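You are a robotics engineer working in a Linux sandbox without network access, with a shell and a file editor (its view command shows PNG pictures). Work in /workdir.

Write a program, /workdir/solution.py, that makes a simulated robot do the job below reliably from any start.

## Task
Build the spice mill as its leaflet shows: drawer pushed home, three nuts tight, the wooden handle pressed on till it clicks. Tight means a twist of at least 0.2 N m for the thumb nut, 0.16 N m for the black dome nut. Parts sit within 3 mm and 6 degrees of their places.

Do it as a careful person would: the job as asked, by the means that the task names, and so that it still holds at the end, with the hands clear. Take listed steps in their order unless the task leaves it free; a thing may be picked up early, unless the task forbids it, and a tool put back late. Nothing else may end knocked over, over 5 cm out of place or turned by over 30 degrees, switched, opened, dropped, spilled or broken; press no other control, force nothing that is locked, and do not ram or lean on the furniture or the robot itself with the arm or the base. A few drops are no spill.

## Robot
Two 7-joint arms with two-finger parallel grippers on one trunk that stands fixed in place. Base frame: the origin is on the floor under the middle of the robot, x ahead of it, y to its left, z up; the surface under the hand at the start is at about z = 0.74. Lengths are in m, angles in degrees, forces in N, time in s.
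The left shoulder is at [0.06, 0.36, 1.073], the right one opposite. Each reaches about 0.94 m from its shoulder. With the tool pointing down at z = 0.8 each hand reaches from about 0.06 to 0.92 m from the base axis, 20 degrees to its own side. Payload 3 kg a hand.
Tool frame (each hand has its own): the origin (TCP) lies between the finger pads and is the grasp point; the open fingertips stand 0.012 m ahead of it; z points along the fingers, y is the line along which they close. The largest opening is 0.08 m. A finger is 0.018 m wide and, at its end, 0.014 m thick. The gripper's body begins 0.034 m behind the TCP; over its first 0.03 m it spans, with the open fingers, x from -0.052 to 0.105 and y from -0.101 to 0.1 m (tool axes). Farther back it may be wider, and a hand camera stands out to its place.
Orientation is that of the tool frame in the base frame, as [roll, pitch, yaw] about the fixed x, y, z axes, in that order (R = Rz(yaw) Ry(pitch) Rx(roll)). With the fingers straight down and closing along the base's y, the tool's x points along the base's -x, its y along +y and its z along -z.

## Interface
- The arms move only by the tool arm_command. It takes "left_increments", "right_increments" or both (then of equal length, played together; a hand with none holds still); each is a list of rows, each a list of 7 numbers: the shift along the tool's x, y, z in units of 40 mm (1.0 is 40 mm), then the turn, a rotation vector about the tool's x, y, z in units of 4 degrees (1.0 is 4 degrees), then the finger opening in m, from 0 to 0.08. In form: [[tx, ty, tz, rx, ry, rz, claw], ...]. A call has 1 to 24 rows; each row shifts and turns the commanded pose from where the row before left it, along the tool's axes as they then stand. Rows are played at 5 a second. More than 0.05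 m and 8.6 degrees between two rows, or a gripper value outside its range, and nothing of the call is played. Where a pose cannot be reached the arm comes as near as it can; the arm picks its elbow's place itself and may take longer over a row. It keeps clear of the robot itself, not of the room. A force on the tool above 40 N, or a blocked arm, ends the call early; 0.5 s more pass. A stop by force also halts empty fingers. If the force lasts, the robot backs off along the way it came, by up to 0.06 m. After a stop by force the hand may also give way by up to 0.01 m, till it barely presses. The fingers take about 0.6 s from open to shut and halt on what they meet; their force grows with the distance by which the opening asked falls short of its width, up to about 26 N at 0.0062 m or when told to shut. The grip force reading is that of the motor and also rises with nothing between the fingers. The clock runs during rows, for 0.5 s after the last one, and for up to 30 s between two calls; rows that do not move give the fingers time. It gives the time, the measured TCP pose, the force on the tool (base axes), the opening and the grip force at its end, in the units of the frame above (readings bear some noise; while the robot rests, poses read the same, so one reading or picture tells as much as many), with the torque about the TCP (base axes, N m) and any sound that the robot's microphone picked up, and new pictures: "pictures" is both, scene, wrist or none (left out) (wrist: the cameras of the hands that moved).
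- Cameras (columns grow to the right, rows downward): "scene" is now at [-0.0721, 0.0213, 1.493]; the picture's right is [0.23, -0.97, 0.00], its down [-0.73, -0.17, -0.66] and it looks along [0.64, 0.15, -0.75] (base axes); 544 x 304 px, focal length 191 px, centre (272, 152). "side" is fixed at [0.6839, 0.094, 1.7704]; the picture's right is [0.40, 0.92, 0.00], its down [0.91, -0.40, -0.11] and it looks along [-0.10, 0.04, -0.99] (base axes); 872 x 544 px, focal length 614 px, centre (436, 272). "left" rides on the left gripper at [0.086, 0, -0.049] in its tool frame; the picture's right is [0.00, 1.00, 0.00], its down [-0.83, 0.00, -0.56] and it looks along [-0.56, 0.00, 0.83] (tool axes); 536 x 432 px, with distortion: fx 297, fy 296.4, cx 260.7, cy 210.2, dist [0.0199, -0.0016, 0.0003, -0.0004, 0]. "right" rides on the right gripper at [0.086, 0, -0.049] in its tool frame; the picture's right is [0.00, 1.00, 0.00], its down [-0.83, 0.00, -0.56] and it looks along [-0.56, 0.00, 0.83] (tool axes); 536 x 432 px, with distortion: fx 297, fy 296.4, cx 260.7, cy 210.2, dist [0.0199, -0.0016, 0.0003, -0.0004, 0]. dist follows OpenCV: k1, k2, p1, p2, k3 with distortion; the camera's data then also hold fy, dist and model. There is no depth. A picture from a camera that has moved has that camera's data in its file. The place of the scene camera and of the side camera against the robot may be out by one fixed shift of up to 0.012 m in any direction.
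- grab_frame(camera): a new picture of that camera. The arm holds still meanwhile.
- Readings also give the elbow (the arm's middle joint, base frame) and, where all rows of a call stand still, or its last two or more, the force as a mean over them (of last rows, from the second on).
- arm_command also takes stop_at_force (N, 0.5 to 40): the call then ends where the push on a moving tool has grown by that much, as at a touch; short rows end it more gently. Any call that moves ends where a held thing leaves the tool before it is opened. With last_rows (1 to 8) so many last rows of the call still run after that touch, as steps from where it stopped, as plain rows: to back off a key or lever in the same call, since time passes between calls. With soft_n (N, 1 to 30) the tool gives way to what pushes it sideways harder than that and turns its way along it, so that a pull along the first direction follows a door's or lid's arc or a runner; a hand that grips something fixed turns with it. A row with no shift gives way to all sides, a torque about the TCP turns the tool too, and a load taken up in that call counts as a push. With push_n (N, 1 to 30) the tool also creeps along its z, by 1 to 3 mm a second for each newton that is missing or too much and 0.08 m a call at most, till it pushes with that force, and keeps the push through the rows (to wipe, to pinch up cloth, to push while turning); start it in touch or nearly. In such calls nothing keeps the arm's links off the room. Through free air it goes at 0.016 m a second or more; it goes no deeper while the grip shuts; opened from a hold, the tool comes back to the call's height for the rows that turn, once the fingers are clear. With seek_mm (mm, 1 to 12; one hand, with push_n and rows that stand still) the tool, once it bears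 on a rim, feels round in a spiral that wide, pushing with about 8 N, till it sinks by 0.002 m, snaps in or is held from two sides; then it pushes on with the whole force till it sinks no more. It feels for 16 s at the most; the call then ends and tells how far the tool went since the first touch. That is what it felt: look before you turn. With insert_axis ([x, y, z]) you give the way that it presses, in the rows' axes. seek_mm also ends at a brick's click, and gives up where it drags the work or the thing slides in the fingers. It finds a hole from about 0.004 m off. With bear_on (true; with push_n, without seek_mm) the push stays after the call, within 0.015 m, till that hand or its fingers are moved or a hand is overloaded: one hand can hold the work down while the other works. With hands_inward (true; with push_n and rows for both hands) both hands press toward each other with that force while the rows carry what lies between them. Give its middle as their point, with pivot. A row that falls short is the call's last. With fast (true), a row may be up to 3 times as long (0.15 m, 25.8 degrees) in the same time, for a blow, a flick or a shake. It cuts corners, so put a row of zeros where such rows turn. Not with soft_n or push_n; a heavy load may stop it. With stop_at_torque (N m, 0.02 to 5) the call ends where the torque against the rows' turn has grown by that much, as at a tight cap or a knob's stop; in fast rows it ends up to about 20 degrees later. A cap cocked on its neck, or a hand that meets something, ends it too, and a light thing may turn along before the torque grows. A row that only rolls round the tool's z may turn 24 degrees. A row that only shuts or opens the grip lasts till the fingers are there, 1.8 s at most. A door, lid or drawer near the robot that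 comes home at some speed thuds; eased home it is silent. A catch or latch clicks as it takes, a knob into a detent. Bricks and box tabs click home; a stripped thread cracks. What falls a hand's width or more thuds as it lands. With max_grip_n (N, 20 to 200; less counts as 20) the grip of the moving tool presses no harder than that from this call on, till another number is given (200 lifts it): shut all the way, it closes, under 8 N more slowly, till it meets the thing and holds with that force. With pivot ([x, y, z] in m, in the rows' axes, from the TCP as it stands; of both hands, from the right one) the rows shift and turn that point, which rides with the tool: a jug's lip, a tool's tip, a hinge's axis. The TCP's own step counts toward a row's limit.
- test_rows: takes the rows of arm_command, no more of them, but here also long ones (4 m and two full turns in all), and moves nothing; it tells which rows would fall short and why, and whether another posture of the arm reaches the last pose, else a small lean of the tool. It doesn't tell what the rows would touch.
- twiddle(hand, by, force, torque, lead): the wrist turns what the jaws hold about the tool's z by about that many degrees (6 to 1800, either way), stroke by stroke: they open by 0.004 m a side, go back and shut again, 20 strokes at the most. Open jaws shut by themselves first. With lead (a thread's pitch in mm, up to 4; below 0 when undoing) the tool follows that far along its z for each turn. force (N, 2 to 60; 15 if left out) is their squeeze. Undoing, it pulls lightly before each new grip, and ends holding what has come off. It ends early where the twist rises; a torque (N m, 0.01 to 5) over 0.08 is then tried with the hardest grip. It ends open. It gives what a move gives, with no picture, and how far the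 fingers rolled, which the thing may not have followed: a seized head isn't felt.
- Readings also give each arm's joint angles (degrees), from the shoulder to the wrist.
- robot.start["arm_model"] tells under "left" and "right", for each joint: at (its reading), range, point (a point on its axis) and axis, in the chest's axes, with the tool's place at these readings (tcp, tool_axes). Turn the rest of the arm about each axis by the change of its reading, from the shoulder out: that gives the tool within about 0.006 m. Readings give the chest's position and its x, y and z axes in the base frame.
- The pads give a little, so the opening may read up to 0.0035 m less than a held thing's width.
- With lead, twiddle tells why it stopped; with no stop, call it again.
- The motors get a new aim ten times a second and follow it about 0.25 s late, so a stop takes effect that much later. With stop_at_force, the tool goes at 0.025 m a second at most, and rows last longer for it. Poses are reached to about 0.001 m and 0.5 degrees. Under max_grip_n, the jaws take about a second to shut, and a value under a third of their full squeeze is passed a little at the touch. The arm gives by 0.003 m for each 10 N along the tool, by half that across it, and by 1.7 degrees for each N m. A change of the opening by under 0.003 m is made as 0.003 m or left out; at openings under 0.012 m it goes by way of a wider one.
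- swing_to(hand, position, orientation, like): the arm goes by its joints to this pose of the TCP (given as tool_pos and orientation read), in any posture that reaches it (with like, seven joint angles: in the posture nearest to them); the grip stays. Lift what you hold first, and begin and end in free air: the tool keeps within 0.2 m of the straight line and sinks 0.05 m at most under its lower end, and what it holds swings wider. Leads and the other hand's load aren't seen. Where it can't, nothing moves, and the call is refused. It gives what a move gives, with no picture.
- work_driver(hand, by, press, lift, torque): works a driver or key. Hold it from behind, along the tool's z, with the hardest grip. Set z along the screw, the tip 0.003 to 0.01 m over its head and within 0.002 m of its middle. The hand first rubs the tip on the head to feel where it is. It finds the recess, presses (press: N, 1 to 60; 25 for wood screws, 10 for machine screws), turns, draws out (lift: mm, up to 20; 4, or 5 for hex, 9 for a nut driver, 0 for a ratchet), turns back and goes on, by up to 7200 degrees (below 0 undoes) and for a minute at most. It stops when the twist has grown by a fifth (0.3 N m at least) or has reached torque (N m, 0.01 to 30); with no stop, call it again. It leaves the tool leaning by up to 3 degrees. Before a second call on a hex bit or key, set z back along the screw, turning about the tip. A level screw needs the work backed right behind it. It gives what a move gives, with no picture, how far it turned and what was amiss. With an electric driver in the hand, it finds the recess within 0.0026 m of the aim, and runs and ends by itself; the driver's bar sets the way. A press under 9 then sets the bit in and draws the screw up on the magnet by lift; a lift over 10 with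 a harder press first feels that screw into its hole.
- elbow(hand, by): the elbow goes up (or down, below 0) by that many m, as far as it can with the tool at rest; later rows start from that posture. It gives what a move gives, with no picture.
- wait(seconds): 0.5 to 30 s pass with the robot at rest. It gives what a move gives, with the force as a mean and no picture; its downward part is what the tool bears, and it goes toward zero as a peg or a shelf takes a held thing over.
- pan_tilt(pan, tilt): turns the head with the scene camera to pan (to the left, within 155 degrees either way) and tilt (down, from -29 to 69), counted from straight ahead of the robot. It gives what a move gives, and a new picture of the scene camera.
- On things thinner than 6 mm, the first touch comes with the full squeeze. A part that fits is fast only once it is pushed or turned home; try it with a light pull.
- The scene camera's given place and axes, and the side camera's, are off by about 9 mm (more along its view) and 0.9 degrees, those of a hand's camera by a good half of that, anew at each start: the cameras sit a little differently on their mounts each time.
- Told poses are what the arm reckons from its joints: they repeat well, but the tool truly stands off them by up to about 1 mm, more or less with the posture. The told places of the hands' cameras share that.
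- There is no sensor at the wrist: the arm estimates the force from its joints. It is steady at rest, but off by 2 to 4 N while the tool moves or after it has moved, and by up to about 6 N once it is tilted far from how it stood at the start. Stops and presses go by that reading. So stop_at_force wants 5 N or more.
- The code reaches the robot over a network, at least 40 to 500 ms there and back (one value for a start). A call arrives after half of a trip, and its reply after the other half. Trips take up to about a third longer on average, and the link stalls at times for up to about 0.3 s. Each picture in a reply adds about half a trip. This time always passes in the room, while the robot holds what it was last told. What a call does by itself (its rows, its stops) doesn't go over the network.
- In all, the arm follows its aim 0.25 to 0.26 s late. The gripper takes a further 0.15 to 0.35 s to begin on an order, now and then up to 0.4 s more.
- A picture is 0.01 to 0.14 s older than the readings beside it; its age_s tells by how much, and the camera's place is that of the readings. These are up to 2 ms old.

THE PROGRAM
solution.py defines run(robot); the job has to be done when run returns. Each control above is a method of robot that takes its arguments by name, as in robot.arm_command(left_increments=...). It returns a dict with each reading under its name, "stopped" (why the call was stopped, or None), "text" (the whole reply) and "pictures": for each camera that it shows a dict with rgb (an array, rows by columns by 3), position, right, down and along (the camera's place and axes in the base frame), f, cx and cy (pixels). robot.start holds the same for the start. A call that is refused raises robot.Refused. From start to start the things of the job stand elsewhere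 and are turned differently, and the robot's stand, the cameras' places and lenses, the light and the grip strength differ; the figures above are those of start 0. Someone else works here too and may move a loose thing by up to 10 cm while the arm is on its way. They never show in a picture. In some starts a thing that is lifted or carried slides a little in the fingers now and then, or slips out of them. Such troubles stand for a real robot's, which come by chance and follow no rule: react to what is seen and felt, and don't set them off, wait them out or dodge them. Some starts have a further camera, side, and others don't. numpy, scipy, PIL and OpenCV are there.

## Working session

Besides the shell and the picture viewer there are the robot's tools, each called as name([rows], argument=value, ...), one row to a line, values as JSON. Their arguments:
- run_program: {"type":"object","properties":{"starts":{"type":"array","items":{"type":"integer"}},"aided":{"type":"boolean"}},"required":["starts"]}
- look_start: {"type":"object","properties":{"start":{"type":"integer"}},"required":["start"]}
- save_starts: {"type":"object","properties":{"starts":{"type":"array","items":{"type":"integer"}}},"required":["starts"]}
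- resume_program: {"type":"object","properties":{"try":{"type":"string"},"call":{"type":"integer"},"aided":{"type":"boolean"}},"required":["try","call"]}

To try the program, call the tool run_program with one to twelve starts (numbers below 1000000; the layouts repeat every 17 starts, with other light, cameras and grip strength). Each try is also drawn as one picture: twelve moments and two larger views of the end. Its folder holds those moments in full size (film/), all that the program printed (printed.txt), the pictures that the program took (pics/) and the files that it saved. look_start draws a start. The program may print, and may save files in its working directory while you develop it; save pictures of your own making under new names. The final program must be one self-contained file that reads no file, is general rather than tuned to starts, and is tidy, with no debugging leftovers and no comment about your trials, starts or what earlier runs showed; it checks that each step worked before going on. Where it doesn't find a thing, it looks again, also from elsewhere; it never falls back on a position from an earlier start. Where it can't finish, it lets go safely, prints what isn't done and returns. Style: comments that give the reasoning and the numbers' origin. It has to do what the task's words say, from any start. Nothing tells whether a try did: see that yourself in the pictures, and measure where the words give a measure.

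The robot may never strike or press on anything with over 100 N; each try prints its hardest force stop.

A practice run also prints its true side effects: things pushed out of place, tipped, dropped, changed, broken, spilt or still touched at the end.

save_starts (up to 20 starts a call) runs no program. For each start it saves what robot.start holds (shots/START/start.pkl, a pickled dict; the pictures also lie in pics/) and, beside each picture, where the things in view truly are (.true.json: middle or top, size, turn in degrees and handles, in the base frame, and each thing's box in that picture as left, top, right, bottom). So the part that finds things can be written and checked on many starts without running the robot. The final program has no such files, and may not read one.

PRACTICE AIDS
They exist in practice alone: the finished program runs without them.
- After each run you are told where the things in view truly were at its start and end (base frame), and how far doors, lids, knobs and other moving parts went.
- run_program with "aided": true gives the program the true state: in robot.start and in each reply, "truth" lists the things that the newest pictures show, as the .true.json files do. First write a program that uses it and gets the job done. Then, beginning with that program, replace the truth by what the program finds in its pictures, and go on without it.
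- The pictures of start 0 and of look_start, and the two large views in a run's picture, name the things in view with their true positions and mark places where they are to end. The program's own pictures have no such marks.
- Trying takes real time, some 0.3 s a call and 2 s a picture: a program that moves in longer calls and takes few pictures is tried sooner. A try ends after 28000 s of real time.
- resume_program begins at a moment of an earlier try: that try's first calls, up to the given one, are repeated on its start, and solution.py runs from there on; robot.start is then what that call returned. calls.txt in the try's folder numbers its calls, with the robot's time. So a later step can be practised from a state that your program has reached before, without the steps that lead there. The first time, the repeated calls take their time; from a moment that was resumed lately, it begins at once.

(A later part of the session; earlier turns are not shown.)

View /workdir/runs/062_start165/film.png

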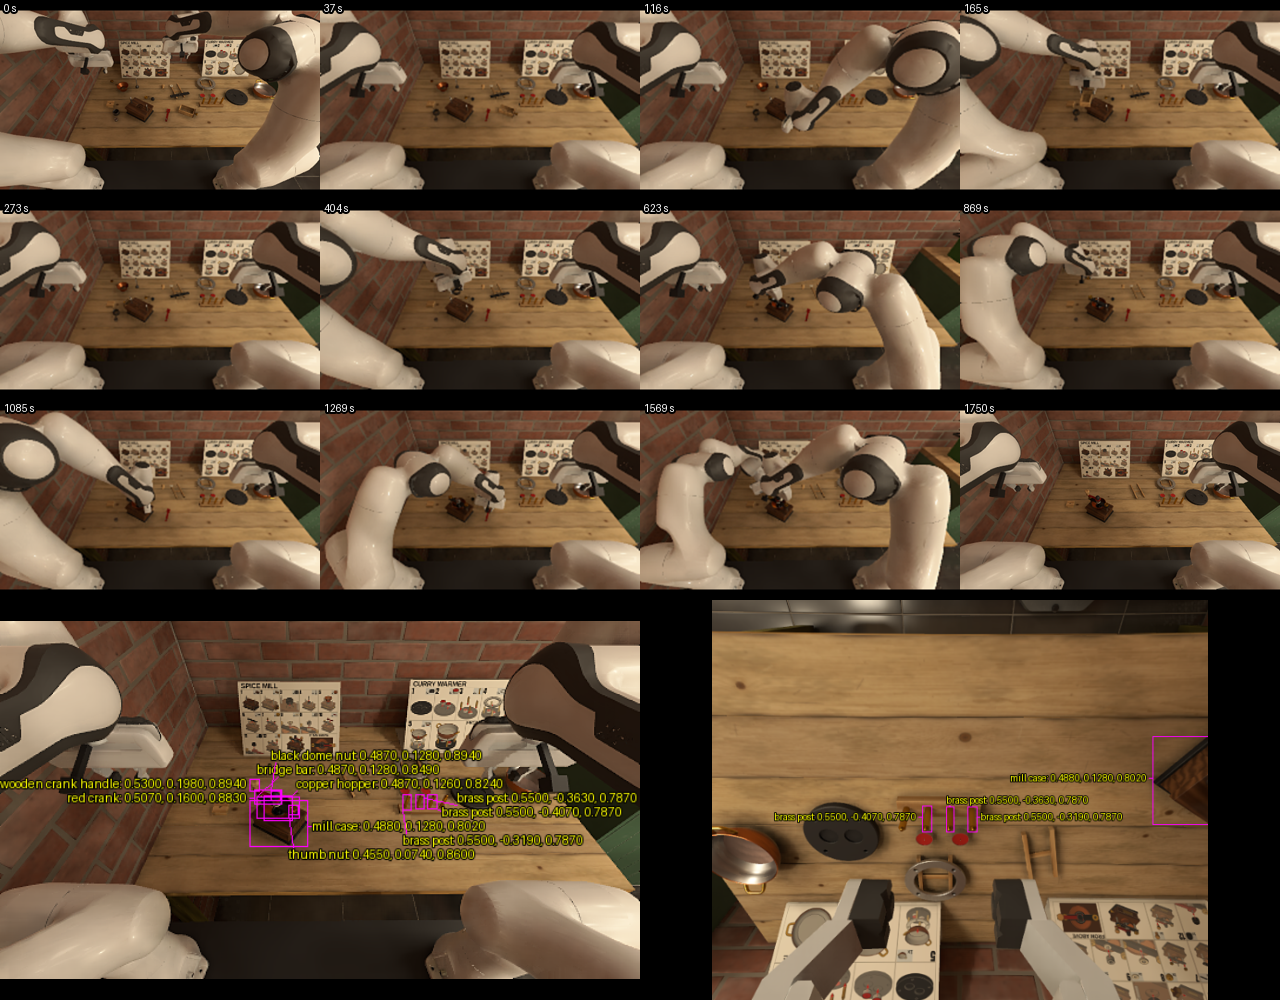

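```bash
cd /workdir; ls runs/062_start165 runs/062_start165/film; sed -n 44,95p runs/062_start165/calls.txt | cut -c1-170
```

```text
runs/062_start165:
calls.txt
film
film.png
pics
printed.txt
solution.py

runs/062_start165/film:
00_0s.png
01_37s.png
02_116s.png
03_165s.png
04_273s.png
05_404s.png
06_623s.png
07_869s.png
08_1085s.png
09_1269s.png
10_1569s.png
11_1750s.png
44 61.0 s grab_frame
45 63.4 s swing_to
46 63.8 s grab_frame
47 96.3 s swing_to
48 97.8 s arm_command
49 98.1 s grab_frame
50 100.1 s arm_command
51 104.0 s arm_command
52 106.0 s arm_command
53 107.8 s arm_command
54 109.1 s swing_to
55 110.3 s swing_to
56 111.5 s swing_to
57 112.7 s swing_to
58 113.9 s swing_to
59 115.1 s swing_to
60 116.3 s swing_to
61 117.5 s swing_to
62 118.7 s swing_to
63 122.1 s arm_command
64 123.6 s arm_command
65 126.0 s arm_command
66 126.4 s grab_frame
67 130.2 s swing_to
68 133.3 s arm_command
69 139.0 s swing_to
70 140.6 s swing_to
71 142.4 s arm_command
72 142.8 s grab_frame
73 144.7 s arm_command
74 148.5 s arm_command
75 150.4 s arm_command
76 152.2 s arm_command
77 155.7 s arm_command
78 156.9 s swing_to
79 158.1 s swing_to
80 159.4 s swing_to
81 160.7 s swing_to
82 161.9 s swing_to
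83 163.1 s swing_to
84 164.2 s swing_to
85 165.4 s swing_to
86 166.6 s swing_to
87 167.9 s swing_to
88 169.1 s swing_to
89 170.2 s swing_to
90 171.4 s swing_to
91 172.7 s swing_to
92 173.9 s swing_to
93 175.1 s swing_to
94 175.5 s grab_frame
95 180.9 s arm_command
```

run_program(starts=[171,172,173,174,175,176], aided=false)

```text
start 171: the program ran to its end; ended at 1608 s after 703 calls; force stops 0; side effects: none; picture: runs/063_start171/film.png
truly, at the start (base frame, m): mill case middle [0.512, 0.049, 0.802], turned -165.0 degrees; mill drawer middle [0.701, 0.132, 0.758], turned -12.0 degrees; grinding ring middle [0.57, 0.183, 0.751], turned 152.0 degrees; mill spindle middle [0.566, 0.425, 0.792], turned 45.0 degrees; copper hopper middle [0.663, 0.463, 0.76], turned -14.0 degrees; bridge bar middle [0.597, -0.13, 0.758], turned -85.0 degrees; nylon washer middle [0.709, -0.09, 0.756], turned -85.0 degrees; steel collar middle [0.345, 0.35, 0.748], turned -6.0 degrees; red crank middle [0.492, -0.097, 0.751], turned 114.0 degrees; thumb nut middle [0.616, 0.342, 0.747], turned 131.0 degrees; thumb nut middle [0.809, 0.394, 0.747], turned -124.0 degrees; black dome nut middle [0.598, 0.262, 0.751], turned 100.0 degrees; wooden crank handle middle [0.776, 0.009, 0.753], turned -95.0 degrees; mill parts rest middle [0.652, -0.125, 0.747], turned -85.0 degrees; spindle holder middle [0.505, 0.35, 0.749], turned -90.0 degrees; brass post middle [0.5, -0.319, 0.787], turned -90.0 degrees
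truly, at the end (base frame, m): mill case middle [0.48, 0.046, 0.802], turned 30.0 degrees; mill drawer middle [0.507, 0.061, 0.77], turned 30.0 degrees; grinding ring middle [0.481, 0.046, 0.807], turned -97.0 degrees; mill spindle middle [0.48, 0.046, 0.843], turned -63.0 degrees; copper hopper middle [0.482, 0.046, 0.824], turned 15.0 degrees; bridge bar middle [0.481, 0.046, 0.849], turned 30.0 degrees; nylon washer middle [0.48, 0.046, 0.855], turned -70.0 degrees; steel collar middle [0.48, 0.046, 0.865], turned -6.0 degrees; red crank middle [0.514, 0.065, 0.883], turned 30.0 degrees; thumb nut middle [0.535, 0.077, 0.86], turned 82.0 degrees; thumb nut middle [0.426, 0.014, 0.86], turned 149.0 degrees; black dome nut middle [0.48, 0.046, 0.894], turned 48.0 degrees; wooden crank handle middle [0.552, 0.087, 0.894], turned -37.0 degrees; brass post middle [0.5, -0.363, 0.787], turned -90.0 degrees; brass post middle [0.5, -0.319, 0.787], turned -90.0 degrees; brass post middle [0.5, -0.407, 0.787], turned -90.0 degrees
Attempt 1 at the ring failed: the ring is not where it was.
The mill is built.

start 172: the program ran to its end; ended at 1318 s after 585 calls; force stops 0; side effects: none; picture: runs/063_start172/film.png
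truly, at the start (base frame, m): mill case middle [0.48, 0.229, 0.802], turned -69.0 degrees; mill drawer middle [0.401, 0.021, 0.758], turned 156.0 degrees; grinding ring middle [0.664, 0.179, 0.751], turned -7.0 degrees; mill spindle middle [0.555, 0.477, 0.792], turned -56.0 degrees; copper hopper middle [0.84, 0.546, 0.76], turned -19.0 degrees; bridge bar middle [0.651, -0.005, 0.758], turned -104.0 degrees; nylon washer middle [0.77, -0.003, 0.756], turned -104.0 degrees; steel collar middle [0.737, 0.497, 0.748], turned 134.0 degrees; red crank middle [0.731, -0.083, 0.761], turned -104.0 degrees; thumb nut middle [0.669, 0.495, 0.747], turned -137.0 degrees; thumb nut middle [0.598, 0.162, 0.747], turned 46.0 degrees; black dome nut middle [0.899, 0.429, 0.751], turned -152.0 degrees; wooden crank handle middle [0.651, 0.245, 0.753], turned -162.0 degrees; brass post middle [0.55, -0.219, 0.787], turned -90.0 degrees; mill parts rest middle [0.704, -0.018, 0.747], turned -104.0 degrees; brass post middle [0.55, -0.263, 0.787], turned -90.0 degrees
truly, at the end (base frame, m): mill case middle [0.479, 0.23, 0.802], turned -69.0 degrees; mill drawer middle [0.489, 0.201, 0.77], turned -69.0 degrees; grinding ring middle [0.478, 0.229, 0.807], turned 14.0 degrees; mill spindle middle [0.479, 0.23, 0.843], turned -69.0 degrees; copper hopper middle [0.479, 0.229, 0.824], turned 63.0 degrees; bridge bar middle [0.479, 0.23, 0.849], turned 111.0 degrees; nylon washer middle [0.478, 0.231, 0.855], turned 172.0 degrees; steel collar middle [0.479, 0.231, 0.865], turned 110.0 degrees; red crank middle [0.492, 0.195, 0.883], turned -69.0 degrees; thumb nut middle [0.456, 0.288, 0.86], turned 179.0 degrees; thumb nut middle [0.501, 0.171, 0.86], turned 50.0 degrees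; black dome nut middle [0.478, 0.23, 0.894], turned 88.0 degrees; wooden crank handle middle [0.508, 0.154, 0.894], turned -69.0 degrees; brass post middle [0.55, -0.351, 0.787], turned -90.0 degrees; brass post middle [0.55, -0.307, 0.787], turned -90.0 degrees
The mill is built.

start 173: the program ran to its end; ended at 1620 s after 675 calls; force stops 0; side effects: none; picture: runs/063_start173/film.png
truly, at the start (base frame, m): mill case middle [0.545, 0.149, 0.802], turned -87.0 degrees; mill drawer middle [0.483, -0.016, 0.758], turned 4.0 degrees; grinding ring middle [0.388, 0.197, 0.751], turned 104.0 degrees; mill spindle middle [0.757, 0.48, 0.792], turned 52.0 degrees; copper hopper middle [0.699, 0.243, 0.76], turned 7.0 degrees; bridge bar middle [0.662, -0.03, 0.758], turned -87.0 degrees; nylon washer middle [0.775, 0.007, 0.756], turned -87.0 degrees; steel collar middle [0.394, 0.372, 0.748], turned 117.0 degrees; red crank middle [0.782, -0.085, 0.755], turned -148.0 degrees; thumb nut middle [0.648, 0.41, 0.747], turned -140.0 degrees; thumb nut middle [0.792, 0.489, 0.747], turned 144.0 degrees; black dome nut middle [0.748, 0.37, 0.751], turned 72.0 degrees; wooden crank handle middle [0.593, 0.337, 0.753], turned -51.0 degrees; spindle holder middle [0.505, 0.45, 0.749], turned -90.0 degrees; brass post middle [0.5, -0.219, 0.787], turned -90.0 degrees; brass post middle [0.5, -0.263, 0.787], turned -90.0 degrees
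truly, at the end (base frame, m): mill case middle [0.544, 0.151, 0.802], turned -87.0 degrees; mill drawer middle [0.547, 0.12, 0.77], turned -87.0 degrees; grinding ring middle [0.544, 0.15, 0.807], turned 93.0 degrees; mill spindle middle [0.544, 0.151, 0.843], turned -2.0 degrees; copper hopper middle [0.545, 0.151, 0.824], turned 68.0 degrees; bridge bar middle [0.544, 0.151, 0.849], turned -87.0 degrees; nylon washer middle [0.544, 0.151, 0.855], turned 19.0 degrees; steel collar middle [0.544, 0.151, 0.865], turned 114.0 degrees; red crank middle [0.545, 0.112, 0.883], turned -88.0 degrees; thumb nut middle [0.547, 0.088, 0.86], turned 175.0 degrees; thumb nut middle [0.541, 0.214, 0.86], turned 95.0 degrees; black dome nut middle [0.544, 0.151, 0.894], turned 25.0 degrees; wooden crank handle middle [0.546, 0.069, 0.894], turned -99.0 degrees; brass post middle [0.5, -0.351, 0.787], turned -90.0 degrees; brass post middle [0.5, -0.307, 0.787], turned -90.0 degrees; brass post middle [0.5, -0.263, 0.787], turned -90.0 degrees
Attempt 1 at the crank failed: the fingers closed to 0.0 mm, which is not the crank's width.
The mill is built.

start 174: the program ran to its end; ended at 1881 s after 938 calls; force stops 0; side effects: none; picture: runs/063_start174/film.png
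truly, at the start (base frame, m): mill case middle [0.484, 0.02, 0.802], turned -120.0 degrees; mill drawer middle [0.44, -0.174, 0.758], turned -59.0 degrees; grinding ring middle [0.623, 0.046, 0.751], turned -143.0 degrees; mill spindle middle [0.445, 0.212, 0.792], turned -26.0 degrees; copper hopper middle [0.569, 0.223, 0.76], turned -116.0 degrees; bridge bar middle [0.616, -0.161, 0.758], turned -81.0 degrees; nylon washer middle [0.725, -0.115, 0.756], turned -81.0 degrees; steel collar middle [0.724, 0.455, 0.748], turned -14.0 degrees; red crank middle [0.784, -0.188, 0.751], turned -120.0 degrees; thumb nut middle [0.642, 0.329, 0.747], turned -89.0 degrees; thumb nut middle [0.75, 0.015, 0.747], turned -37.0 degrees; black dome nut middle [0.67, 0.402, 0.751], turned -59.0 degrees; wooden crank handle middle [0.702, 0.098, 0.753], turned 118.0 degrees; spindle holder middle [0.505, 0.35, 0.749], turned -90.0 degrees; brass post middle [0.5, -0.319, 0.787], turned -90.0 degrees; mill parts rest middle [0.67, -0.153, 0.747], turned -81.0 degrees
truly, at the end (base frame, m): mill case middle [0.483, 0.021, 0.802], turned -120.0 degrees; mill drawer middle [0.468, -0.006, 0.77], turned -120.0 degrees; grinding ring middle [0.483, 0.022, 0.807], turned -105.0 degrees; mill spindle middle [0.484, 0.022, 0.843], turned -121.0 degrees; copper hopper middle [0.482, 0.022, 0.824], turned -126.0 degrees; bridge bar middle [0.483, 0.022, 0.849], turned 60.0 degrees; nylon washer middle [0.483, 0.022, 0.855], turned -52.0 degrees; steel collar middle [0.484, 0.022, 0.865], turned -58.0 degrees; red crank middle [0.465, -0.011, 0.883], turned -120.0 degrees; thumb nut middle [0.452, -0.034, 0.86], turned -169.0 degrees; thumb nut middle [0.514, 0.076, 0.86], turned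 -70.0 degrees; black dome nut middle [0.484, 0.022, 0.895], turned 105.0 degrees; wooden crank handle middle [0.443, -0.049, 0.894], turned -2.0 degrees; brass post middle [0.5, -0.363, 0.787], turned -90.0 degrees; brass post middle [0.5, -0.319, 0.787], turned -90.0 degrees; brass post middle [0.5, -0.407, 0.787], turned -90.0 degrees
Attempt 1 at the crank failed: the crank slipped out of the fingers.
Attempt 1 at the dome failed: the dome slipped out of the fingers.
The mill is built.

start 175: the program ran to its end; ended at 1461 s after 652 calls; force stops 0; side effects: none; picture: runs/063_start175/film.png
truly, at the start (base frame, m): mill case middle [0.51, -0.015, 0.802], turned 1.0 degrees; mill drawer middle [0.415, 0.21, 0.758], turned -95.0 degrees; grinding ring middle [0.662, 0.349, 0.751], turned -114.0 degrees; mill spindle middle [0.556, 0.363, 0.792], turned -174.0 degrees; copper hopper middle [0.693, 0.129, 0.76], turned -175.0 degrees; bridge bar middle [0.626, -0.149, 0.758], turned -91.0 degrees; nylon washer middle [0.741, -0.121, 0.756], turned -91.0 degrees; steel collar middle [0.642, 0.22, 0.748], turned -61.0 degrees; red crank middle [0.724, -0.074, 0.751], turned -149.0 degrees; thumb nut middle [0.411, 0.472, 0.747], turned -54.0 degrees; thumb nut middle [0.764, 0.282, 0.747], turned 68.0 degrees; black dome nut middle [0.531, 0.206, 0.751], turned 154.0 degrees; wooden crank handle middle [0.642, 0.044, 0.753], turned 69.0 degrees; mill parts rest middle [0.681, -0.15, 0.747], turned -91.0 degrees; spindle holder middle [0.505, 0.35, 0.749], turned -90.0 degrees; brass post middle [0.5, -0.319, 0.787], turned -90.0 degrees
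truly, at the end (base frame, m): mill case middle [0.463, -0.042, 0.802], turned -60.0 degrees; mill drawer middle [0.477, -0.069, 0.77], turned -60.0 degrees; grinding ring middle [0.463, -0.042, 0.807], turned -160.0 degrees; mill spindle middle [0.463, -0.042, 0.843], turned 116.0 degrees; copper hopper middle [0.464, -0.042, 0.824], turned 124.0 degrees; bridge bar middle [0.463, -0.042, 0.849], turned -60.0 degrees; nylon washer middle [0.463, -0.041, 0.855], turned -77.0 degrees; steel collar middle [0.463, -0.042, 0.865], turned -107.0 degrees; red crank middle [0.482, -0.076, 0.883], turned -61.0 degrees; thumb nut middle [0.432, 0.013, 0.86], turned 180.0 degrees; thumb nut middle [0.494, -0.097, 0.86], turned -42.0 degrees; black dome nut middle [0.463, -0.042, 0.894], turned 91.0 degrees; wooden crank handle middle [0.503, -0.114, 0.894], turned -16.0 degrees; brass post middle [0.5, -0.363, 0.787], turned -90.0 degrees; brass post middle [0.5, -0.319, 0.787], turned -90.0 degrees; brass post middle [0.5, -0.407, 0.787], turned -90.0 degrees
Attempt 1 at the drawer failed: the drawer is not where it was.
The mill is built.

start 176: the program ran to its end; ended at 1693 s after 822 calls; force stops 0; side effects: none; picture: runs/063_start176/film.png
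truly, at the start (base frame, m): mill case middle [0.551, 0.094, 0.802], turned 6.0 degrees; mill drawer middle [0.762, 0.077, 0.758], turned -84.0 degrees; grinding ring middle [0.361, 0.152, 0.751], turned -131.0 degrees; mill spindle middle [0.7, 0.439, 0.792], turned -148.0 degrees; copper hopper middle [0.743, 0.253, 0.76], turned 13.0 degrees; bridge bar middle [0.553, -0.17, 0.758], turned -69.0 degrees; nylon washer middle [0.649, -0.101, 0.756], turned -69.0 degrees; steel collar middle [0.381, 0.301, 0.748], turned 57.0 degrees; red crank middle [0.495, -0.018, 0.751], turned 160.0 degrees; thumb nut middle [0.774, 0.429, 0.747], turned 71.0 degrees; thumb nut middle [0.499, 0.465, 0.747], turned 136.0 degrees; black dome nut middle [0.64, 0.394, 0.751], turned 90.0 degrees; wooden crank handle middle [0.637, 0.226, 0.753], turned 49.0 degrees; spindle holder middle [0.505, 0.35, 0.749], turned -90.0 degrees; mill parts rest middle [0.604, -0.15, 0.747], turned -69.0 degrees; brass post middle [0.5, -0.319, 0.787], turned -90.0 degrees
truly, at the end (base frame, m): mill case middle [0.585, 0.06, 0.802], turned -45.0 degrees; mill drawer middle [0.606, 0.038, 0.77], turned -45.0 degrees; grinding ring middle [0.586, 0.06, 0.807], turned -131.0 degrees; mill spindle middle [0.585, 0.06, 0.843], turned -132.0 degrees; copper hopper middle [0.587, 0.06, 0.824], turned 11.0 degrees; bridge bar middle [0.586, 0.06, 0.849], turned -45.0 degrees; nylon washer middle [0.585, 0.06, 0.855], turned -46.0 degrees; steel collar middle [0.585, 0.06, 0.865], turned 57.0 degrees; red crank middle [0.613, 0.033, 0.883], turned -45.0 degrees; thumb nut middle [0.541, 0.105, 0.86], turned 5.0 degrees; thumb nut middle [0.63, 0.015, 0.86], turned 57.0 degrees; black dome nut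 middle [0.586, 0.06, 0.895], turned -74.0 degrees; wooden crank handle middle [0.644, 0.002, 0.894], turned -135.0 degrees; brass post middle [0.5, -0.363, 0.787], turned -90.0 degrees; brass post middle [0.5, -0.319, 0.787], turned -90.0 degrees; brass post middle [0.5, -0.407, 0.787], turned -90.0 degrees
Attempt 1 at the ring failed: the ring is not where it was.
Attempt 1 at the dome failed: the dome slipped out of the fingers.
The mill is built.
```

```bash
cd /workdir; cp solution.py cache/solution_062.py
grep -l "random" dev/*.py | head -20
```

```text
dev/f3.py
dev/old_wfit.py
dev/p6.py
dev/wall.py
```

run_program(starts=[177,178,179,180,181,187], aided=false)

```text
start 177: the program ran to its end; ended at 1428 s after 615 calls; force stops 0; side effects: none; picture: runs/064_start177/film.png
truly, at the start (base frame, m): mill case middle [0.733, 0.12, 0.802], turned -13.0 degrees; mill drawer middle [0.56, -0.123, 0.758], turned 128.0 degrees; grinding ring middle [0.596, 0.283, 0.751], turned 143.0 degrees; mill spindle middle [0.514, 0.388, 0.792], turned 130.0 degrees; copper hopper middle [0.757, 0.312, 0.76], turned -165.0 degrees; bridge bar middle [0.75, -0.079, 0.758], turned -94.0 degrees; nylon washer middle [0.867, -0.057, 0.756], turned -94.0 degrees; steel collar middle [0.758, 0.5, 0.748], turned 30.0 degrees; red crank middle [0.539, 0.11, 0.751], turned 145.0 degrees; thumb nut middle [0.701, 0.406, 0.747], turned -3.0 degrees; thumb nut middle [0.677, 0.466, 0.747], turned 36.0 degrees; black dome nut middle [0.846, -0.011, 0.751], turned -90.0 degrees; wooden crank handle middle [0.681, 0.002, 0.753], turned 81.0 degrees; spindle holder middle [0.605, 0.4, 0.749], turned -90.0 degrees; brass post middle [0.6, -0.269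, 0.787], turned -90.0 degrees
truly, at the end (base frame, m): mill case middle [0.405, 0.09, 0.802], turned -30.0 degrees; mill drawer middle [0.432, 0.074, 0.77], turned -30.0 degrees; grinding ring middle [0.406, 0.09, 0.807], turned -21.0 degrees; mill spindle middle [0.405, 0.09, 0.843], turned 57.0 degrees; copper hopper middle [0.406, 0.089, 0.824], turned -45.0 degrees; bridge bar middle [0.406, 0.09, 0.849], turned -30.0 degrees; nylon washer middle [0.405, 0.09, 0.855], turned 130.0 degrees; steel collar middle [0.405, 0.09, 0.865], turned -15.0 degrees; red crank middle [0.439, 0.071, 0.883], turned -29.0 degrees; thumb nut middle [0.46, 0.058, 0.86], turned -56.0 degrees; thumb nut middle [0.35, 0.121, 0.86], turned 31.0 degrees; black dome nut middle [0.405, 0.089, 0.895], turned 99.0 degrees; wooden crank handle middle [0.477, 0.049, 0.894], turned -36.0 degrees
The mill is built.

start 178: the program ran to its end; ended at 1465 s after 708 calls; force stops 0; side effects: none; picture: runs/064_start178/film.png
truly, at the start (base frame, m): mill case middle [0.601, 0.123, 0.802], turned -85.0 degrees; mill drawer middle [0.457, -0.146, 0.758], turned -130.0 degrees; grinding ring middle [0.58, -0.011, 0.751], turned 8.0 degrees; mill spindle middle [0.489, 0.146, 0.792], turned 105.0 degrees; copper hopper middle [0.612, 0.316, 0.76], turned -108.0 degrees; bridge bar middle [0.597, -0.133, 0.758], turned -107.0 degrees; nylon washer middle [0.715, -0.138, 0.756], turned -107.0 degrees; steel collar middle [0.706, 0.325, 0.748], turned -3.0 degrees; red crank middle [0.733, 0.151, 0.751], turned 174.0 degrees; thumb nut middle [0.709, 0.125, 0.747], turned -122.0 degrees; thumb nut middle [0.747, 0.477, 0.747], turned 54.0 degrees; black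 dome nut middle [0.682, 0.005, 0.751], turned 150.0 degrees; wooden crank handle middle [0.495, -0.034, 0.753], turned -70.0 degrees; spindle holder middle [0.505, 0.35, 0.749], turned -90.0 degrees; mill parts rest middle [0.649, -0.149, 0.747], turned -107.0 degrees; brass post middle [0.5, -0.319, 0.787], turned -90.0 degrees
truly, at the end (base frame, m): mill case middle [0.39, 0.002, 0.802], turned -75.0 degrees; mill drawer middle [0.398, -0.027, 0.77], turned -75.0 degrees; grinding ring middle [0.39, 0.002, 0.807], turned -11.0 degrees; mill spindle middle [0.39, 0.002, 0.843], turned 103.0 degrees; copper hopper middle [0.39, 0.001, 0.824], turned -138.0 degrees; bridge bar middle [0.39, 0.002, 0.849], turned -75.0 degrees; nylon washer middle [0.39, 0.002, 0.855], turned -77.0 degrees; steel collar middle [0.39, 0.002, 0.865], turned -39.0 degrees; red crank middle [0.401, -0.035, 0.883], turned -73.0 degrees; thumb nut middle [0.406, -0.059, 0.86], turned 172.0 degrees; thumb nut middle [0.373, 0.063, 0.86], turned -33.0 degrees; black dome nut middle [0.39, 0.002, 0.894], turned 87.0 degrees; wooden crank handle middle [0.414, -0.076, 0.894], turned -14.0 degrees; brass post middle [0.5, -0.363, 0.787], turned -90.0 degrees; brass post middle [0.5, -0.319, 0.787], turned -90.0 degrees; brass post middle [0.5, -0.407, 0.787], turned -90.0 degrees
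Attempt 1 at the nut failed: the nut slipped out of the fingers.
The mill is built.

start 179: the program ran to its end; ended at 703 s after 479 calls; force stops 0; side effects: none; picture: runs/064_start179/film.png
truly, at the start (base frame, m): mill case middle [0.617, 0.096, 0.802], turned -115.0 degrees; mill drawer middle [0.493, -0.158, 0.758], turned 73.0 degrees; grinding ring middle [0.398, -0.029, 0.751], turned 75.0 degrees; mill spindle middle [0.785, 0.284, 0.792], turned 130.0 degrees; copper hopper middle [0.618, 0.27, 0.76], turned 79.0 degrees; bridge bar middle [0.676, -0.172, 0.758], turned -62.0 degrees; nylon washer middle [0.763, -0.091, 0.756], turned -62.0 degrees; steel collar middle [0.569, 0.432, 0.748], turned 72.0 degrees; red crank middle [0.769, -0.177, 0.755], turned -153.0 degrees; thumb nut middle [0.72, 0.371, 0.747], turned -34.0 degrees; thumb nut middle [0.802, 0.376, 0.747], turned -161.0 degrees; black dome nut middle [0.439, 0.192, 0.751], turned 148.0 degrees; wooden crank handle middle [0.772, 0.112, 0.753], turned 47.0 degrees; spindle holder middle [0.505, 0.35, 0.749], turned -90.0 degrees; brass post middle [0.5, -0.319, 0.787], turned -90.0 degrees; mill parts rest middle [0.724, -0.146, 0.747], turned -62.0 degrees
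truly, at the end (base frame, m): mill case middle [0.542, 0.105, 0.802], turned -91.0 degrees; mill drawer middle [0.542, 0.075, 0.77], turned -91.0 degrees; grinding ring middle [0.542, 0.105, 0.807], turned 40.0 degrees; mill spindle middle [0.544, 0.106, 0.843], turned 99.0 degrees; copper hopper middle [0.542, 0.103, 0.824], turned 124.0 degrees; bridge bar middle [0.545, 0.106, 0.859], turned -88.0 degrees; nylon washer middle [0.763, -0.091, 0.756], turned -62.0 degrees; steel collar middle [0.569, 0.432, 0.748], turned 72.0 degrees; red crank middle [0.769, -0.177, 0.755], turned -153.0 degrees; thumb nut middle [0.72, 0.371, 0.747], turned -34.0 degrees; thumb nut middle [0.802, 0.376, 0.747], turned -161.0 degrees; black dome nut middle [0.439, 0.192, 0.751], turned 148.0 degrees; wooden crank handle middle [0.772, 0.112, 0.753], turned 47.0 degrees; brass post middle [0.5, -0.363, 0.787], turned -90.0 degrees; brass post middle [0.5, -0.319, 0.787], turned -90.0 degrees; brass post middle [0.5, -0.407, 0.787], turned -90.0 degrees
Attempt 1 at the bar failed: the bar stands 7 mm too high.
Attempt 2 at the bar failed: no hand can get at the bar.
Attempt 3 at the bar failed: no hand can get at the bar.
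Attempt 4 at the bar failed: no hand can get at the bar.
Attempt 5 at the bar failed: no hand can get at the bar.
Attempt 6 at the bar failed: no hand can get at the bar.
Not done: bar, nut, nut, washer, collar, crank, dome, handle

start 180: the program ran to its end; ended at 1875 s after 899 calls; force stops 1, the hardest at 40 N; side effects: none; picture: runs/064_start180/film.png
truly, at the start (base frame, m): mill case middle [0.577, 0.184, 0.802], turned -96.0 degrees; mill drawer middle [0.34, 0.087, 0.758], turned 112.0 degrees; grinding ring middle [0.71, 0.331, 0.751], turned 123.0 degrees; mill spindle middle [0.617, 0.504, 0.792], turned 145.0 degrees; copper hopper middle [0.592, 0.41, 0.76], turned -92.0 degrees; bridge bar middle [0.608, 0.002, 0.758], turned -106.0 degrees; nylon washer middle [0.726, 0.0, 0.756], turned -106.0 degrees; steel collar middle [0.679, 0.463, 0.748], turned -19.0 degrees; red crank middle [0.751, -0.017, 0.762], turned -117.0 degrees; thumb nut middle [0.694, 0.398, 0.747], turned 58.0 degrees; thumb nut middle [0.449, 0.221, 0.747], turned -169.0 degrees; black dome nut middle [0.679, 0.163, 0.751], turned -123.0 degrees; wooden crank handle middle [0.486, 0.336, 0.753], turned -123.0 degrees; spindle holder middle [0.505, 0.45, 0.749], turned -90.0 degrees; brass post middle [0.5, -0.219, 0.787], turned -90.0 degrees; mill parts rest middle [0.661, -0.013, 0.747], turned -106.0 degrees
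truly, at the end (base frame, m): mill case middle [0.569, 0.179, 0.802], turned -105.0 degrees; mill drawer middle [0.562, 0.15, 0.77], turned -105.0 degrees; grinding ring middle [0.57, 0.179, 0.807], turned 147.0 degrees; mill spindle middle [0.57, 0.18, 0.843], turned 77.0 degrees; copper hopper middle [0.57, 0.178, 0.824], turned -47.0 degrees; bridge bar middle [0.57, 0.18, 0.849], turned -105.0 degrees; nylon washer middle [0.57, 0.18, 0.855], turned -32.0 degrees; steel collar middle [0.57, 0.18, 0.865], turned -50.0 degrees; red crank middle [0.561, 0.143, 0.883], turned -103.0 degrees; thumb nut middle [0.586, 0.24, 0.86], turned 23.0 degrees; thumb nut middle [0.553, 0.119, 0.86], turned 173.0 degrees; black dome nut middle [0.57, 0.18, 0.894], turned -135.0 degrees; wooden crank handle middle [0.551, 0.1, 0.895], turned 179.0 degrees; brass post middle [0.5, -0.351, 0.787], turned -90.0 degrees; brass post middle [0.5, -0.307, 0.787], turned -90.0 degrees; brass post middle [0.5, -0.263, 0.787], turned -90.0 degrees
Attempt 1 at the drawer failed: the drawer slipped out of the fingers.
Attempt 1 at the ring failed: the ring slipped out of the fingers.
Attempt 2 at the ring failed: the ring slipped out of the fingers.
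Attempt 1 at the handle failed: the handle slipped out of the fingers.
The mill is built.

start 181: the program ran to its end; ended at 1384 s after 581 calls; force stops 0; side effects: none; picture: runs/064_start181/film.png
truly, at the start (base frame, m): mill case middle [0.554, 0.232, 0.802], turned 20.0 degrees; mill drawer middle [0.518, 0.022, 0.758], turned -179.0 degrees; grinding ring middle [0.34, 0.211, 0.751], turned 80.0 degrees; mill spindle middle [0.534, 0.584, 0.792], turned 10.0 degrees; copper hopper middle [0.688, 0.41, 0.76], turned -73.0 degrees; bridge bar middle [0.648, -0.024, 0.758], turned -90.0 degrees; nylon washer middle [0.763, 0.006, 0.756], turned -90.0 degrees; steel collar middle [0.458, 0.377, 0.748], turned 43.0 degrees; red crank middle [0.717, 0.281, 0.751], turned -68.0 degrees; thumb nut middle [0.547, 0.524, 0.747], turned -165.0 degrees; thumb nut middle [0.834, 0.456, 0.747], turned 14.0 degrees; black dome nut middle [0.692, 0.553, 0.751], turned -170.0 degrees; wooden crank handle middle [0.601, 0.099, 0.753], turned -78.0 degrees; spindle holder middle [0.505, 0.45, 0.749], turned -90.0 degrees; brass post middle [0.5, -0.219, 0.787], turned -90.0 degrees; brass post middle [0.5, -0.263, 0.787], turned -90.0 degrees
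truly, at the end (base frame, m): mill case middle [0.478, 0.241, 0.802], turned 59.0 degrees; mill drawer middle [0.493, 0.268, 0.77], turned 59.0 degrees; grinding ring middle [0.479, 0.241, 0.807], turned -26.0 degrees; mill spindle middle [0.478, 0.241, 0.843], turned 63.0 degrees; copper hopper middle [0.478, 0.242, 0.824], turned 16.0 degrees; bridge bar middle [0.478, 0.242, 0.849], turned 59.0 degrees; nylon washer middle [0.478, 0.242, 0.855], turned -90.0 degrees; steel collar middle [0.478, 0.241, 0.865], turned 13.0 degrees; red crank middle [0.497, 0.275, 0.883], turned 59.0 degrees; thumb nut middle [0.511, 0.295, 0.86], turned 146.0 degrees; thumb nut middle [0.446, 0.187, 0.86], turned -109.0 degrees; black dome nut middle [0.478, 0.242, 0.895], turned -81.0 degrees; wooden crank handle middle [0.52, 0.313, 0.894], turned -41.0 degrees; brass post middle [0.5, -0.351, 0.787], turned -90.0 degrees; brass post middle [0.5, -0.307, 0.787], turned -90.0 degrees; brass post middle [0.5, -0.263, 0.787], turned -90.0 degrees
The mill is built.

start 187: the program ran to its end; ended at 1414 s after 606 calls; force stops 0; side effects: none; picture: runs/064_start187/film.png
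truly, at the start (base frame, m): mill case middle [0.585, 0.084, 0.802], turned -80.0 degrees; mill drawer middle [0.514, -0.1, 0.758], turned 93.0 degrees; grinding ring middle [0.69, 0.302, 0.751], turned -73.0 degrees; mill spindle middle [0.728, 0.156, 0.792], turned 79.0 degrees; copper hopper middle [0.43, 0.184, 0.76], turned 43.0 degrees; bridge bar middle [0.641, -0.142, 0.758], turned -91.0 degrees; nylon washer middle [0.757, -0.115, 0.756], turned -91.0 degrees; steel collar middle [0.751, 0.425, 0.748], turned -64.0 degrees; red crank middle [0.777, -0.14, 0.762], turned -122.0 degrees; thumb nut middle [0.577, 0.235, 0.747], turned 72.0 degrees; thumb nut middle [0.47, 0.429, 0.747], turned -26.0 degrees; black dome nut middle [0.659, 0.378, 0.751], turned -41.0 degrees; wooden crank handle middle [0.717, 0.056, 0.753], turned 128.0 degrees; spindle holder middle [0.505, 0.35, 0.749], turned -90.0 degrees; mill parts rest middle [0.696, -0.144, 0.747], turned -91.0 degrees; brass post middle [0.5, -0.319, 0.787], turned -90.0 degrees
truly, at the end (base frame, m): mill case middle [0.601, 0.12, 0.802], turned -105.0 degrees; mill drawer middle [0.593, 0.091, 0.77], turned -105.0 degrees; grinding ring middle [0.601, 0.12, 0.807], turned -74.0 degrees; mill spindle middle [0.601, 0.12, 0.843], turned 72.0 degrees; copper hopper middle [0.601, 0.119, 0.824], turned -33.0 degrees; bridge bar middle [0.601, 0.119, 0.849], turned -105.0 degrees; nylon washer middle [0.601, 0.12, 0.855], turned -62.0 degrees; steel collar middle [0.601, 0.119, 0.865], turned -95.0 degrees; red crank middle [0.589, 0.083, 0.883], turned -107.0 degrees; thumb nut middle [0.617, 0.181, 0.86], turned 21.0 degrees; thumb nut middle [0.584, 0.06, 0.86], turned -91.0 degrees; black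 dome nut middle [0.601, 0.12, 0.895], turned -73.0 degrees; wooden crank handle middle [0.576, 0.041, 0.894], turned -48.0 degrees; brass post middle [0.5, -0.363, 0.787], turned -90.0 degrees; brass post middle [0.5, -0.319, 0.787], turned -90.0 degrees; brass post middle [0.5, -0.407, 0.787], turned -90.0 degrees
The mill is built.
```

```bash
cd /workdir; cmp solution.py cache/solution_062.py; awk '$4!="swing_to"' runs/064_start179/calls.txt | sed -n 75,150p | tr '\n' ';' | sed 's/arm_command/ac/g; s/grab_frame/GRAB/g'; echo; ls runs/064_start179/pics | grep png | tr '\n' ' ' | cut -c1-1100; cat dev/w1.py; cat dev/emb.py
```

```text
128 251.9 s ac;129 252.8 s ac;130 255.0 s ac;131 255.1 s GRAB;133 260.4 s ac;134 260.4 s GRAB;135 262.1 s ac;136 265.6 s ac;137 266.8 s ac;138 268.4 s ac;139 270.4 s ac;148 277.8 s GRAB;149 279.5 s ac;150 284.9 s ac;151 290.2 s ac;152 291.4 s ac;153 292.6 s ac;154 294.7 s ac;155 294.8 s GRAB;158 304.2 s ac;159 304.3 s GRAB;160 305.8 s ac;161 309.4 s ac;162 310.5 s ac;163 312.1 s ac;176 322.6 s GRAB;177 324.1 s ac;178 329.2 s ac;179 330.2 s ac;180 331.1 s ac;181 332.1 s ac;182 333.6 s ac;183 334.6 s ac;184 335.6 s ac;185 336.5 s ac;186 337.8 s ac;187 338.8 s ac;188 339.8 s ac;189 340.7 s ac;190 342.3 s ac;191 343.3 s ac;192 344.2 s ac;193 345.2 s ac;194 346.6 s ac;195 347.6 s ac;196 348.5 s ac;197 349.5 s ac;198 351.1 s ac;199 352.0 s ac;200 353.0 s ac;201 353.9 s ac;202 355.6 s ac;203 356.6 s ac;204 357.6 s ac;205 358.6 s ac;206 360.4 s ac;207 361.3 s ac;208 362.3 s ac;209 363.2 s ac;210 364.8 s ac;211 365.7 s ac;212 366.7 s ac;213 367.7 s ac;214 369.8 s ac;215 370.8 s ac;216 371.7 s ac;217 372.7 s ac;218 374.2 s ac;219 375.4 s ac;220 376.3 s ac;221 377.3 s ac;222 379.0 s ac;223 379.9 s ac;224 380.9 s ac;225 381.9 s ac;226 383.3 s ac;
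000_left.png 000_right.png 000_scene.png 000_side.png 003_left.png 006_left.png 008_left.png 010_left.png 013_left.png 015_left.png 017_left.png 020_left.png 022_left.png 024_left.png 027_left.png 031_right.png 033_right.png 036_right.png 038_right.png 040_right.png 043_right.png 045_right.png 047_right.png 049_right.png 052_right.png 054_right.png 061_left.png 073_left.png 078_right.png 089_right.png 097_right.png 100_right.png 106_right.png 109_right.png 124_right.png 130_right.png 134_left.png 151_left.png 156_left.png 160_left.png 175_left.png 183_left.png 187_right.png 206_right.png 279_right.png 284_left.png 286_left.png 288_left.png 291_left.png 293_left.png 295_left.png 297_left.png 299_left.png 301_left.png 303_left.png 305_left.png 309_right.png 311_right.png 314_right.png 316_right.png 318_right.png 320_right.png 322_right.png 324_right.png 326_right.png 328_right.png 330_right.png 334_left.png 336_left.png 338_left.png 340_left.png 342_left.png 344_left.png 346_left.png 348_left.png 350_left.png 352_left.png 354_left.png 358_right.png 360_right.png 362_right.png 364_right
# overlay single-view fits of a run:  python w1.py RUN [call numbers]
exec(open('/workdir/dev/lib.py').read())
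def load_run(run):
    run=glob.glob(f'/workdir/runs/{run}*')[0] if not run.startswith('/') else run
    pics=[f for f in sorted(glob.glob(run+'/pics/*.png'),key=lambda f:int(os.path.basename(f).split('_')[0])) if not os.path.basename(f).startswith('000')]
    grabs=[int(l.split()[0]) for l in open(run+'/calls.txt') if 'grab_frame' in l]
    st=ld(sorted(glob.glob(run+'/state*.pkl'))[0]); out=[]
    for e in ld(run+'/views.pkl'):
        n,side,P,things,T0=e[:5]; x=e[5] if len(e)>5 else {}
        a=FA(side); a.mount,a.cast=st['arms'][side=='right'][:2]; a.opening=x.get('opening',.066)
        v=View(pic(pics[len(pics)-len(grabs)+grabs.index(n)]),a)
        out.append((n,v,[Thing(KINDS[k],T) for k,T in things],[Thing(KINDS[k],T) for k,T in x.get('others',[])],T0))
    return out
def whole(v,things,others,gain=1.3):
    im=np.clip(v.rgb*gain,0,255).astype(np.uint8); im[v.clear==0]//=2
    o=Outline(things,v,others)
    for p in v.project(o.points): cv2.circle(im,tuple(np.round(p*16).astype(int)),10,(0,255,255),-1,shift=4)
    return im
def parts_of(thing,v,others=()):
    o=Outline([thing],v,others); e=o.support(np.eye(4)[None])[0]/(o.weights.sum()+30)
    p,c=skin_toward(thing,v.eye); s=v.shows(p)&~hidden(p,v.eye,[thing,*others]); col=sample(v.colour,v.project(p[s])[None])[0]; out=f'edge {e:.2f}'
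    for n in set(c[s]): k=list(COLOURS)[n]; x=col[c[s]==n]; out+=f' | {k} n{len(x)} like {likeness(x,*COLOURS[k]).mean():.2f} med {np.median(x,0).round(2).tolist()}'
    return out
if __name__=='__main__':
    R=load_run(sys.argv[1]); want=[int(a) for a in sys.argv[2:]]; ims=[]
    for n,v,things,others,T0 in R:
        if n in want or not want:
            print(n,things[0].name,parts_of(things[0],v,others+things[1:])); im=whole(v,things,others); cv2.putText(im,f'{n} {things[0].name}',(5,20),0,.6,(255,255,255),2); ims.append(im)
    while len(ims)%3: ims.append(ims[0]*0)
    cv2.imwrite('/workdir/pics/w1.png',np.vstack([np.hstack(ims[i:i+3]) for i in range(0,len(ims),3)])[...,::-1])
# emb.py RUN STEP -> o_state.py (for resume_program)
import sys,glob,pickle,zlib,base64
d=glob.glob(f'/workdir/runs/{sys.argv[1]}*')[0]; b=open(f'{d}/state{sys.argv[2]}.pkl','rb').read(); n=pickle.loads(b)['n']
open('/workdir/dev/o_state.py','w').write(f"import zlib,base64\nSTATE=pickle.loads(zlib.decompress(base64.b64decode({base64.b64encode(zlib.compress(b))!r})))\nN0={n}\n")
print('resume at',n); print(*open(d+'/calls.txt').read().split('\n')[n-3:n+3],sep='\n')
```

```bash
cd /workdir; sed -n 226,252p runs/064_start179/calls.txt | tr '\n' ';' | sed 's/arm_command/ac/g'; python - <<'E'
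import cv2,numpy as np
d='runs/064_start179/pics/'
ims=[np.clip(cv2.imread(d+f)*1.4,0,255).astype(np.uint8) for f in('183_left.png','187_right.png','206_right.png','279_right.png')]
cv2.imwrite('pics/b179.png',cv2.resize(np.vstack([np.hstack(ims[:2]),np.hstack(ims[2:])]),None,fx=1.25,fy=1.25,interpolation=cv2.INTER_CUBIC))
E
echo; for f in runs/0[456]*/log.txt; do awk -v f=$f '/^== /{on=($4=="bar")} on&&/took bar/{t=$4" "$6} on&&/in hand/{h=$0; sub(/.*in hand /,"",h); s=""; ins=1} on&&ins&&/feel short/{s=s" "$4} on&&/inspect bar/{split(f,a,"/"); print a[2], t, h, "|" s; ins=0}' $f; done | cut -c1-230
```

```text
226 383.3 s ac;227 384.2 s ac;228 385.2 s ac;229 386.2 s ac;230 387.7 s ac;231 388.7 s ac;232 389.7 s ac;233 390.8 s ac;234 391.9 s ac;235 392.9 s ac;236 393.9 s ac;237 394.8 s ac;238 396.5 s ac;239 397.4 s ac;240 398.4 s ac;241 399.4 s ac;242 401.5 s ac;243 402.6 s ac;244 404.8 s ac;245 404.9 s grab_frame;246 407.2 s ac;247 411.0 s swing_to;248 413.2 s swing_to;249 414.7 s ac;250 414.8 s grab_frame;251 416.2 s swing_to;252 416.3 s grab_frame;
041_start6 right 0 [-0.2, -0.1, -0.1] [0.0, 0.7, 0.3] ev 0.68 err [0.1, 0.3, -1.4] yaw -0.3 tilt 1/0 | 2.1
043_start6 right 15 [0.1, -0.0, 0.6] [-0.1, 0.5, 0.2] ev 0.69 err [-0.8, -0.2, -0.8] yaw 0.1 tilt 0/0 |
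044_start18 right 15 [-0.1, -0.1, 1.4] [-0.1, 0.1, 0.4] ev 0.67 err [-1.5, -0.5, -0.8] yaw 0.3 tilt 0/0 |
044_start20 left 15 [-0.3, 0.3, 0.4] [-0.2, -0.7, 0.5] ev 0.64 err [-0.3, -0.1, -1.0] yaw -0.3 tilt 1/0 | 2.2
044_start24 left 15 [-0.8, -0.1, -0.4] [0.1, 0.1, -0.4] ev 0.62 err [0.1, -0.3, -1.0] yaw 0.1 tilt 0/0 |
044_start26 right 15 [-1.2, -0.4, 1.0] [-0.1, 0.2, 0.5] ev 0.66 err [0.5, -0.6, -1.1] yaw 0.2 tilt 0/0 | 19.8 20.0 18.9 20.5 20.5 20.5 20.2 20.5 20.3 19.7 19.2 20.8 1.8
045_start22 right 15 [-0.6, -0.3, -0.3] [-0.0, -0.2, 0.1] ev 0.63 err [0.1, -0.2, -1.2] yaw -0.1 tilt 0/0 | 2.1
045_start25 right 15 [-1.1, -0.0, -0.1] [-0.2, -0.2, 0.2] ev 0.69 err [0.2, 0.5, -0.7] yaw 0.3 tilt 0/0 |
045_start28 left 15 [-1.3, -0.1, -0.5] [0.1, -0.5, -0.1] ev 0.62 err [-0.9, 1.2, -1.2] yaw 0.0 tilt 1/0 | 1.7
045_start29 right 15 [-1.3, -0.0, 0.1] [0.0, 0.1, -0.0] ev 0.66 err [-0.4, -1.7, -1.1] yaw -0.1 tilt 0/0 |
045_start30 right 15 [-0.1, 0.2, 0.1] [-0.2, 0.4, 0.1] ev 0.66 err [0.4, 0.3, -1.0] yaw -0.4 tilt 0/0 |
045_start31 left 0 [-0.6, -0.0, -0.4] [0.2, -0.0, -0.3] ev 0.43 err [-0.1, -0.6, -0.8] yaw -0.4 tilt 0/0 | 1.5
046_start33 left 0 [-0.8, -0.7, -0.1] [0.3, 0.2, -0.3] ev 0.45 err [-1.7, -1.5, -0.7] yaw 0.3 tilt 0/0 | 1.3
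046_start34 right 15 [-1.0, 0.1, 0.3] [0.1, -0.6, -0.1] ev 0.65 err [-0.1, 0.3, -1.2] yaw -0.0 tilt 0/0 | 1.7
046_start36 left 15 [-1.2, -0.5, -0.7] [-0.2, -0.1, 0.3] ev 0.64 err [-0.1, -0.4, -0.4] yaw -0.2 tilt 0/0 |
046_start38 right 15 [-0.3, -0.2, 0.1] [-0.1, 0.0, 0.1] ev 0.61 err [-1.8, -2.0, -1.7] yaw -0.3 tilt 0/0 | 2.0
046_start40 right 15 [-0.6, -0.1, -0.1] [-0.1, 0.1, 0.1] ev 0.54 err [-0.6, 1.8, -1.7] yaw -0.3 tilt 0/0 | 1.7
046_start44 left 15 [-1.0, 0.0, -0.1] [0.3, -0.1, -0.3] ev 0.50 err [1.3, 2.0, -1.6] yaw -0.1 tilt 0/0 | 2.2
054_start100 right 15 [-0.2, -0.6, -0.2] [0.1, -0.2, 0.1] ev 0.64 err [0.8, 0.3, -0.9] yaw 0.4 tilt 0/0 | 2.5
054_start101 left 0 [-0.7, -0.2, -0.4] [0.1, 0.2, -0.1] ev 0.48 err [-0.2, -1.2, -1.3] yaw -0.1 tilt 0/0 | 2.2
054_start102 left 15 [-0.3, 0.2, 0.5] [0.3, 0.2, -0.3] ev 0.66 err [-0.2, 0.2, -1.6] yaw 0.2 tilt 0/0 | 2.7
054_start104 left 15 [-1.2, -0.5, 0.2] [-0.2, -0.2, 0.3] ev 0.45 err [0.5, -0.7, -1.2] yaw -0.4 tilt 0/0 |
054_start107 right 15 [-0.0, 0.2, -0.5] [0.4, 0.1, -0.5] ev 0.55 err [-0.2, 0.5, 0.1] yaw 0.4 tilt 0/0 | 1.7
058_start122 left 15 [-1.9, -0.2, 0.5] [-0.1, 0.4, 0.2] ev 0.67 err [0.0, -1.0, -1.0] yaw -0.1 tilt 0/1 |
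058_start126 left 15 [-0.9, -0.2, -0.4] [-0.0, -0.2, 0.1] ev 0.59 err [0.8, 0.1, -0.9] yaw -0.3 tilt 0/0 | 18.8 18.0 17.0 16.1 16.2 16.6 16.2 15.6 17.0 15.7 2.5
058_start128 right 15 [-0.8, 0.3, 0.1] [0.2, -0.4, -0.2] ev 0.69 err [-0.4, 0.1, -1.1] yaw -0.0 tilt 1/0 | 1.7
058_start129 left 15 [-0.0, -0.0, 0.1] [-0.1, -0.0, 0.1] ev 0.59 err [-0.3, -0.0, -1.4] yaw 0.5 tilt 0/0 | 1.1
058_start130 left 15 [-1.4, -0.2, -0.9] [0.0, -0.4, 0.0] ev 0.65 err [-0.9, -0.1, -1.6] yaw -0.2 tilt 0/0 | 1.0
061_start137 right 15 [-0.3, -0.3, 1.5] [0.3, -0.4, -0.3] ev 0.61 err [-0.3, -1.3, -1.8] yaw -0.1 tilt 1/0 | 1.7
061_start140 right 15 [-0.4, -0.4, -0.4] [0.2, -0.3, -0.1] ev 0.60 err [0.4, 1.2, -0.8] yaw -0.4 tilt 0/0 | 2.4
061_start141 right 15 [0.1, -0.2, -0.4] [-0.1, -0.7, 0.1] ev 0.56 err [-1.0, -0.6, -1.2] yaw -0.3 tilt 1/179 |
061_start142 right 15 [-0.8, -0.3, 0.7] [0.2, 0.7, -0.2] ev 0.62 err [-0.5, -2.4, -1.6] yaw 0.3 tilt 1/0 | 2.0
061_start144 right 15 [-0.4, -0.3, 0.6] [-0.1, 0.8, 0.2] ev 0.65 err [0.4, -0.7, -0.9] yaw 0.4 tilt 1/1 |
061_start150 right 15 [-0.6, -0.1, -0.6] [0.0, 0.4, -0.0] ev 0.58 err [-0.0, -0.5, -0.7] yaw -0.4 tilt 1/0 |
```

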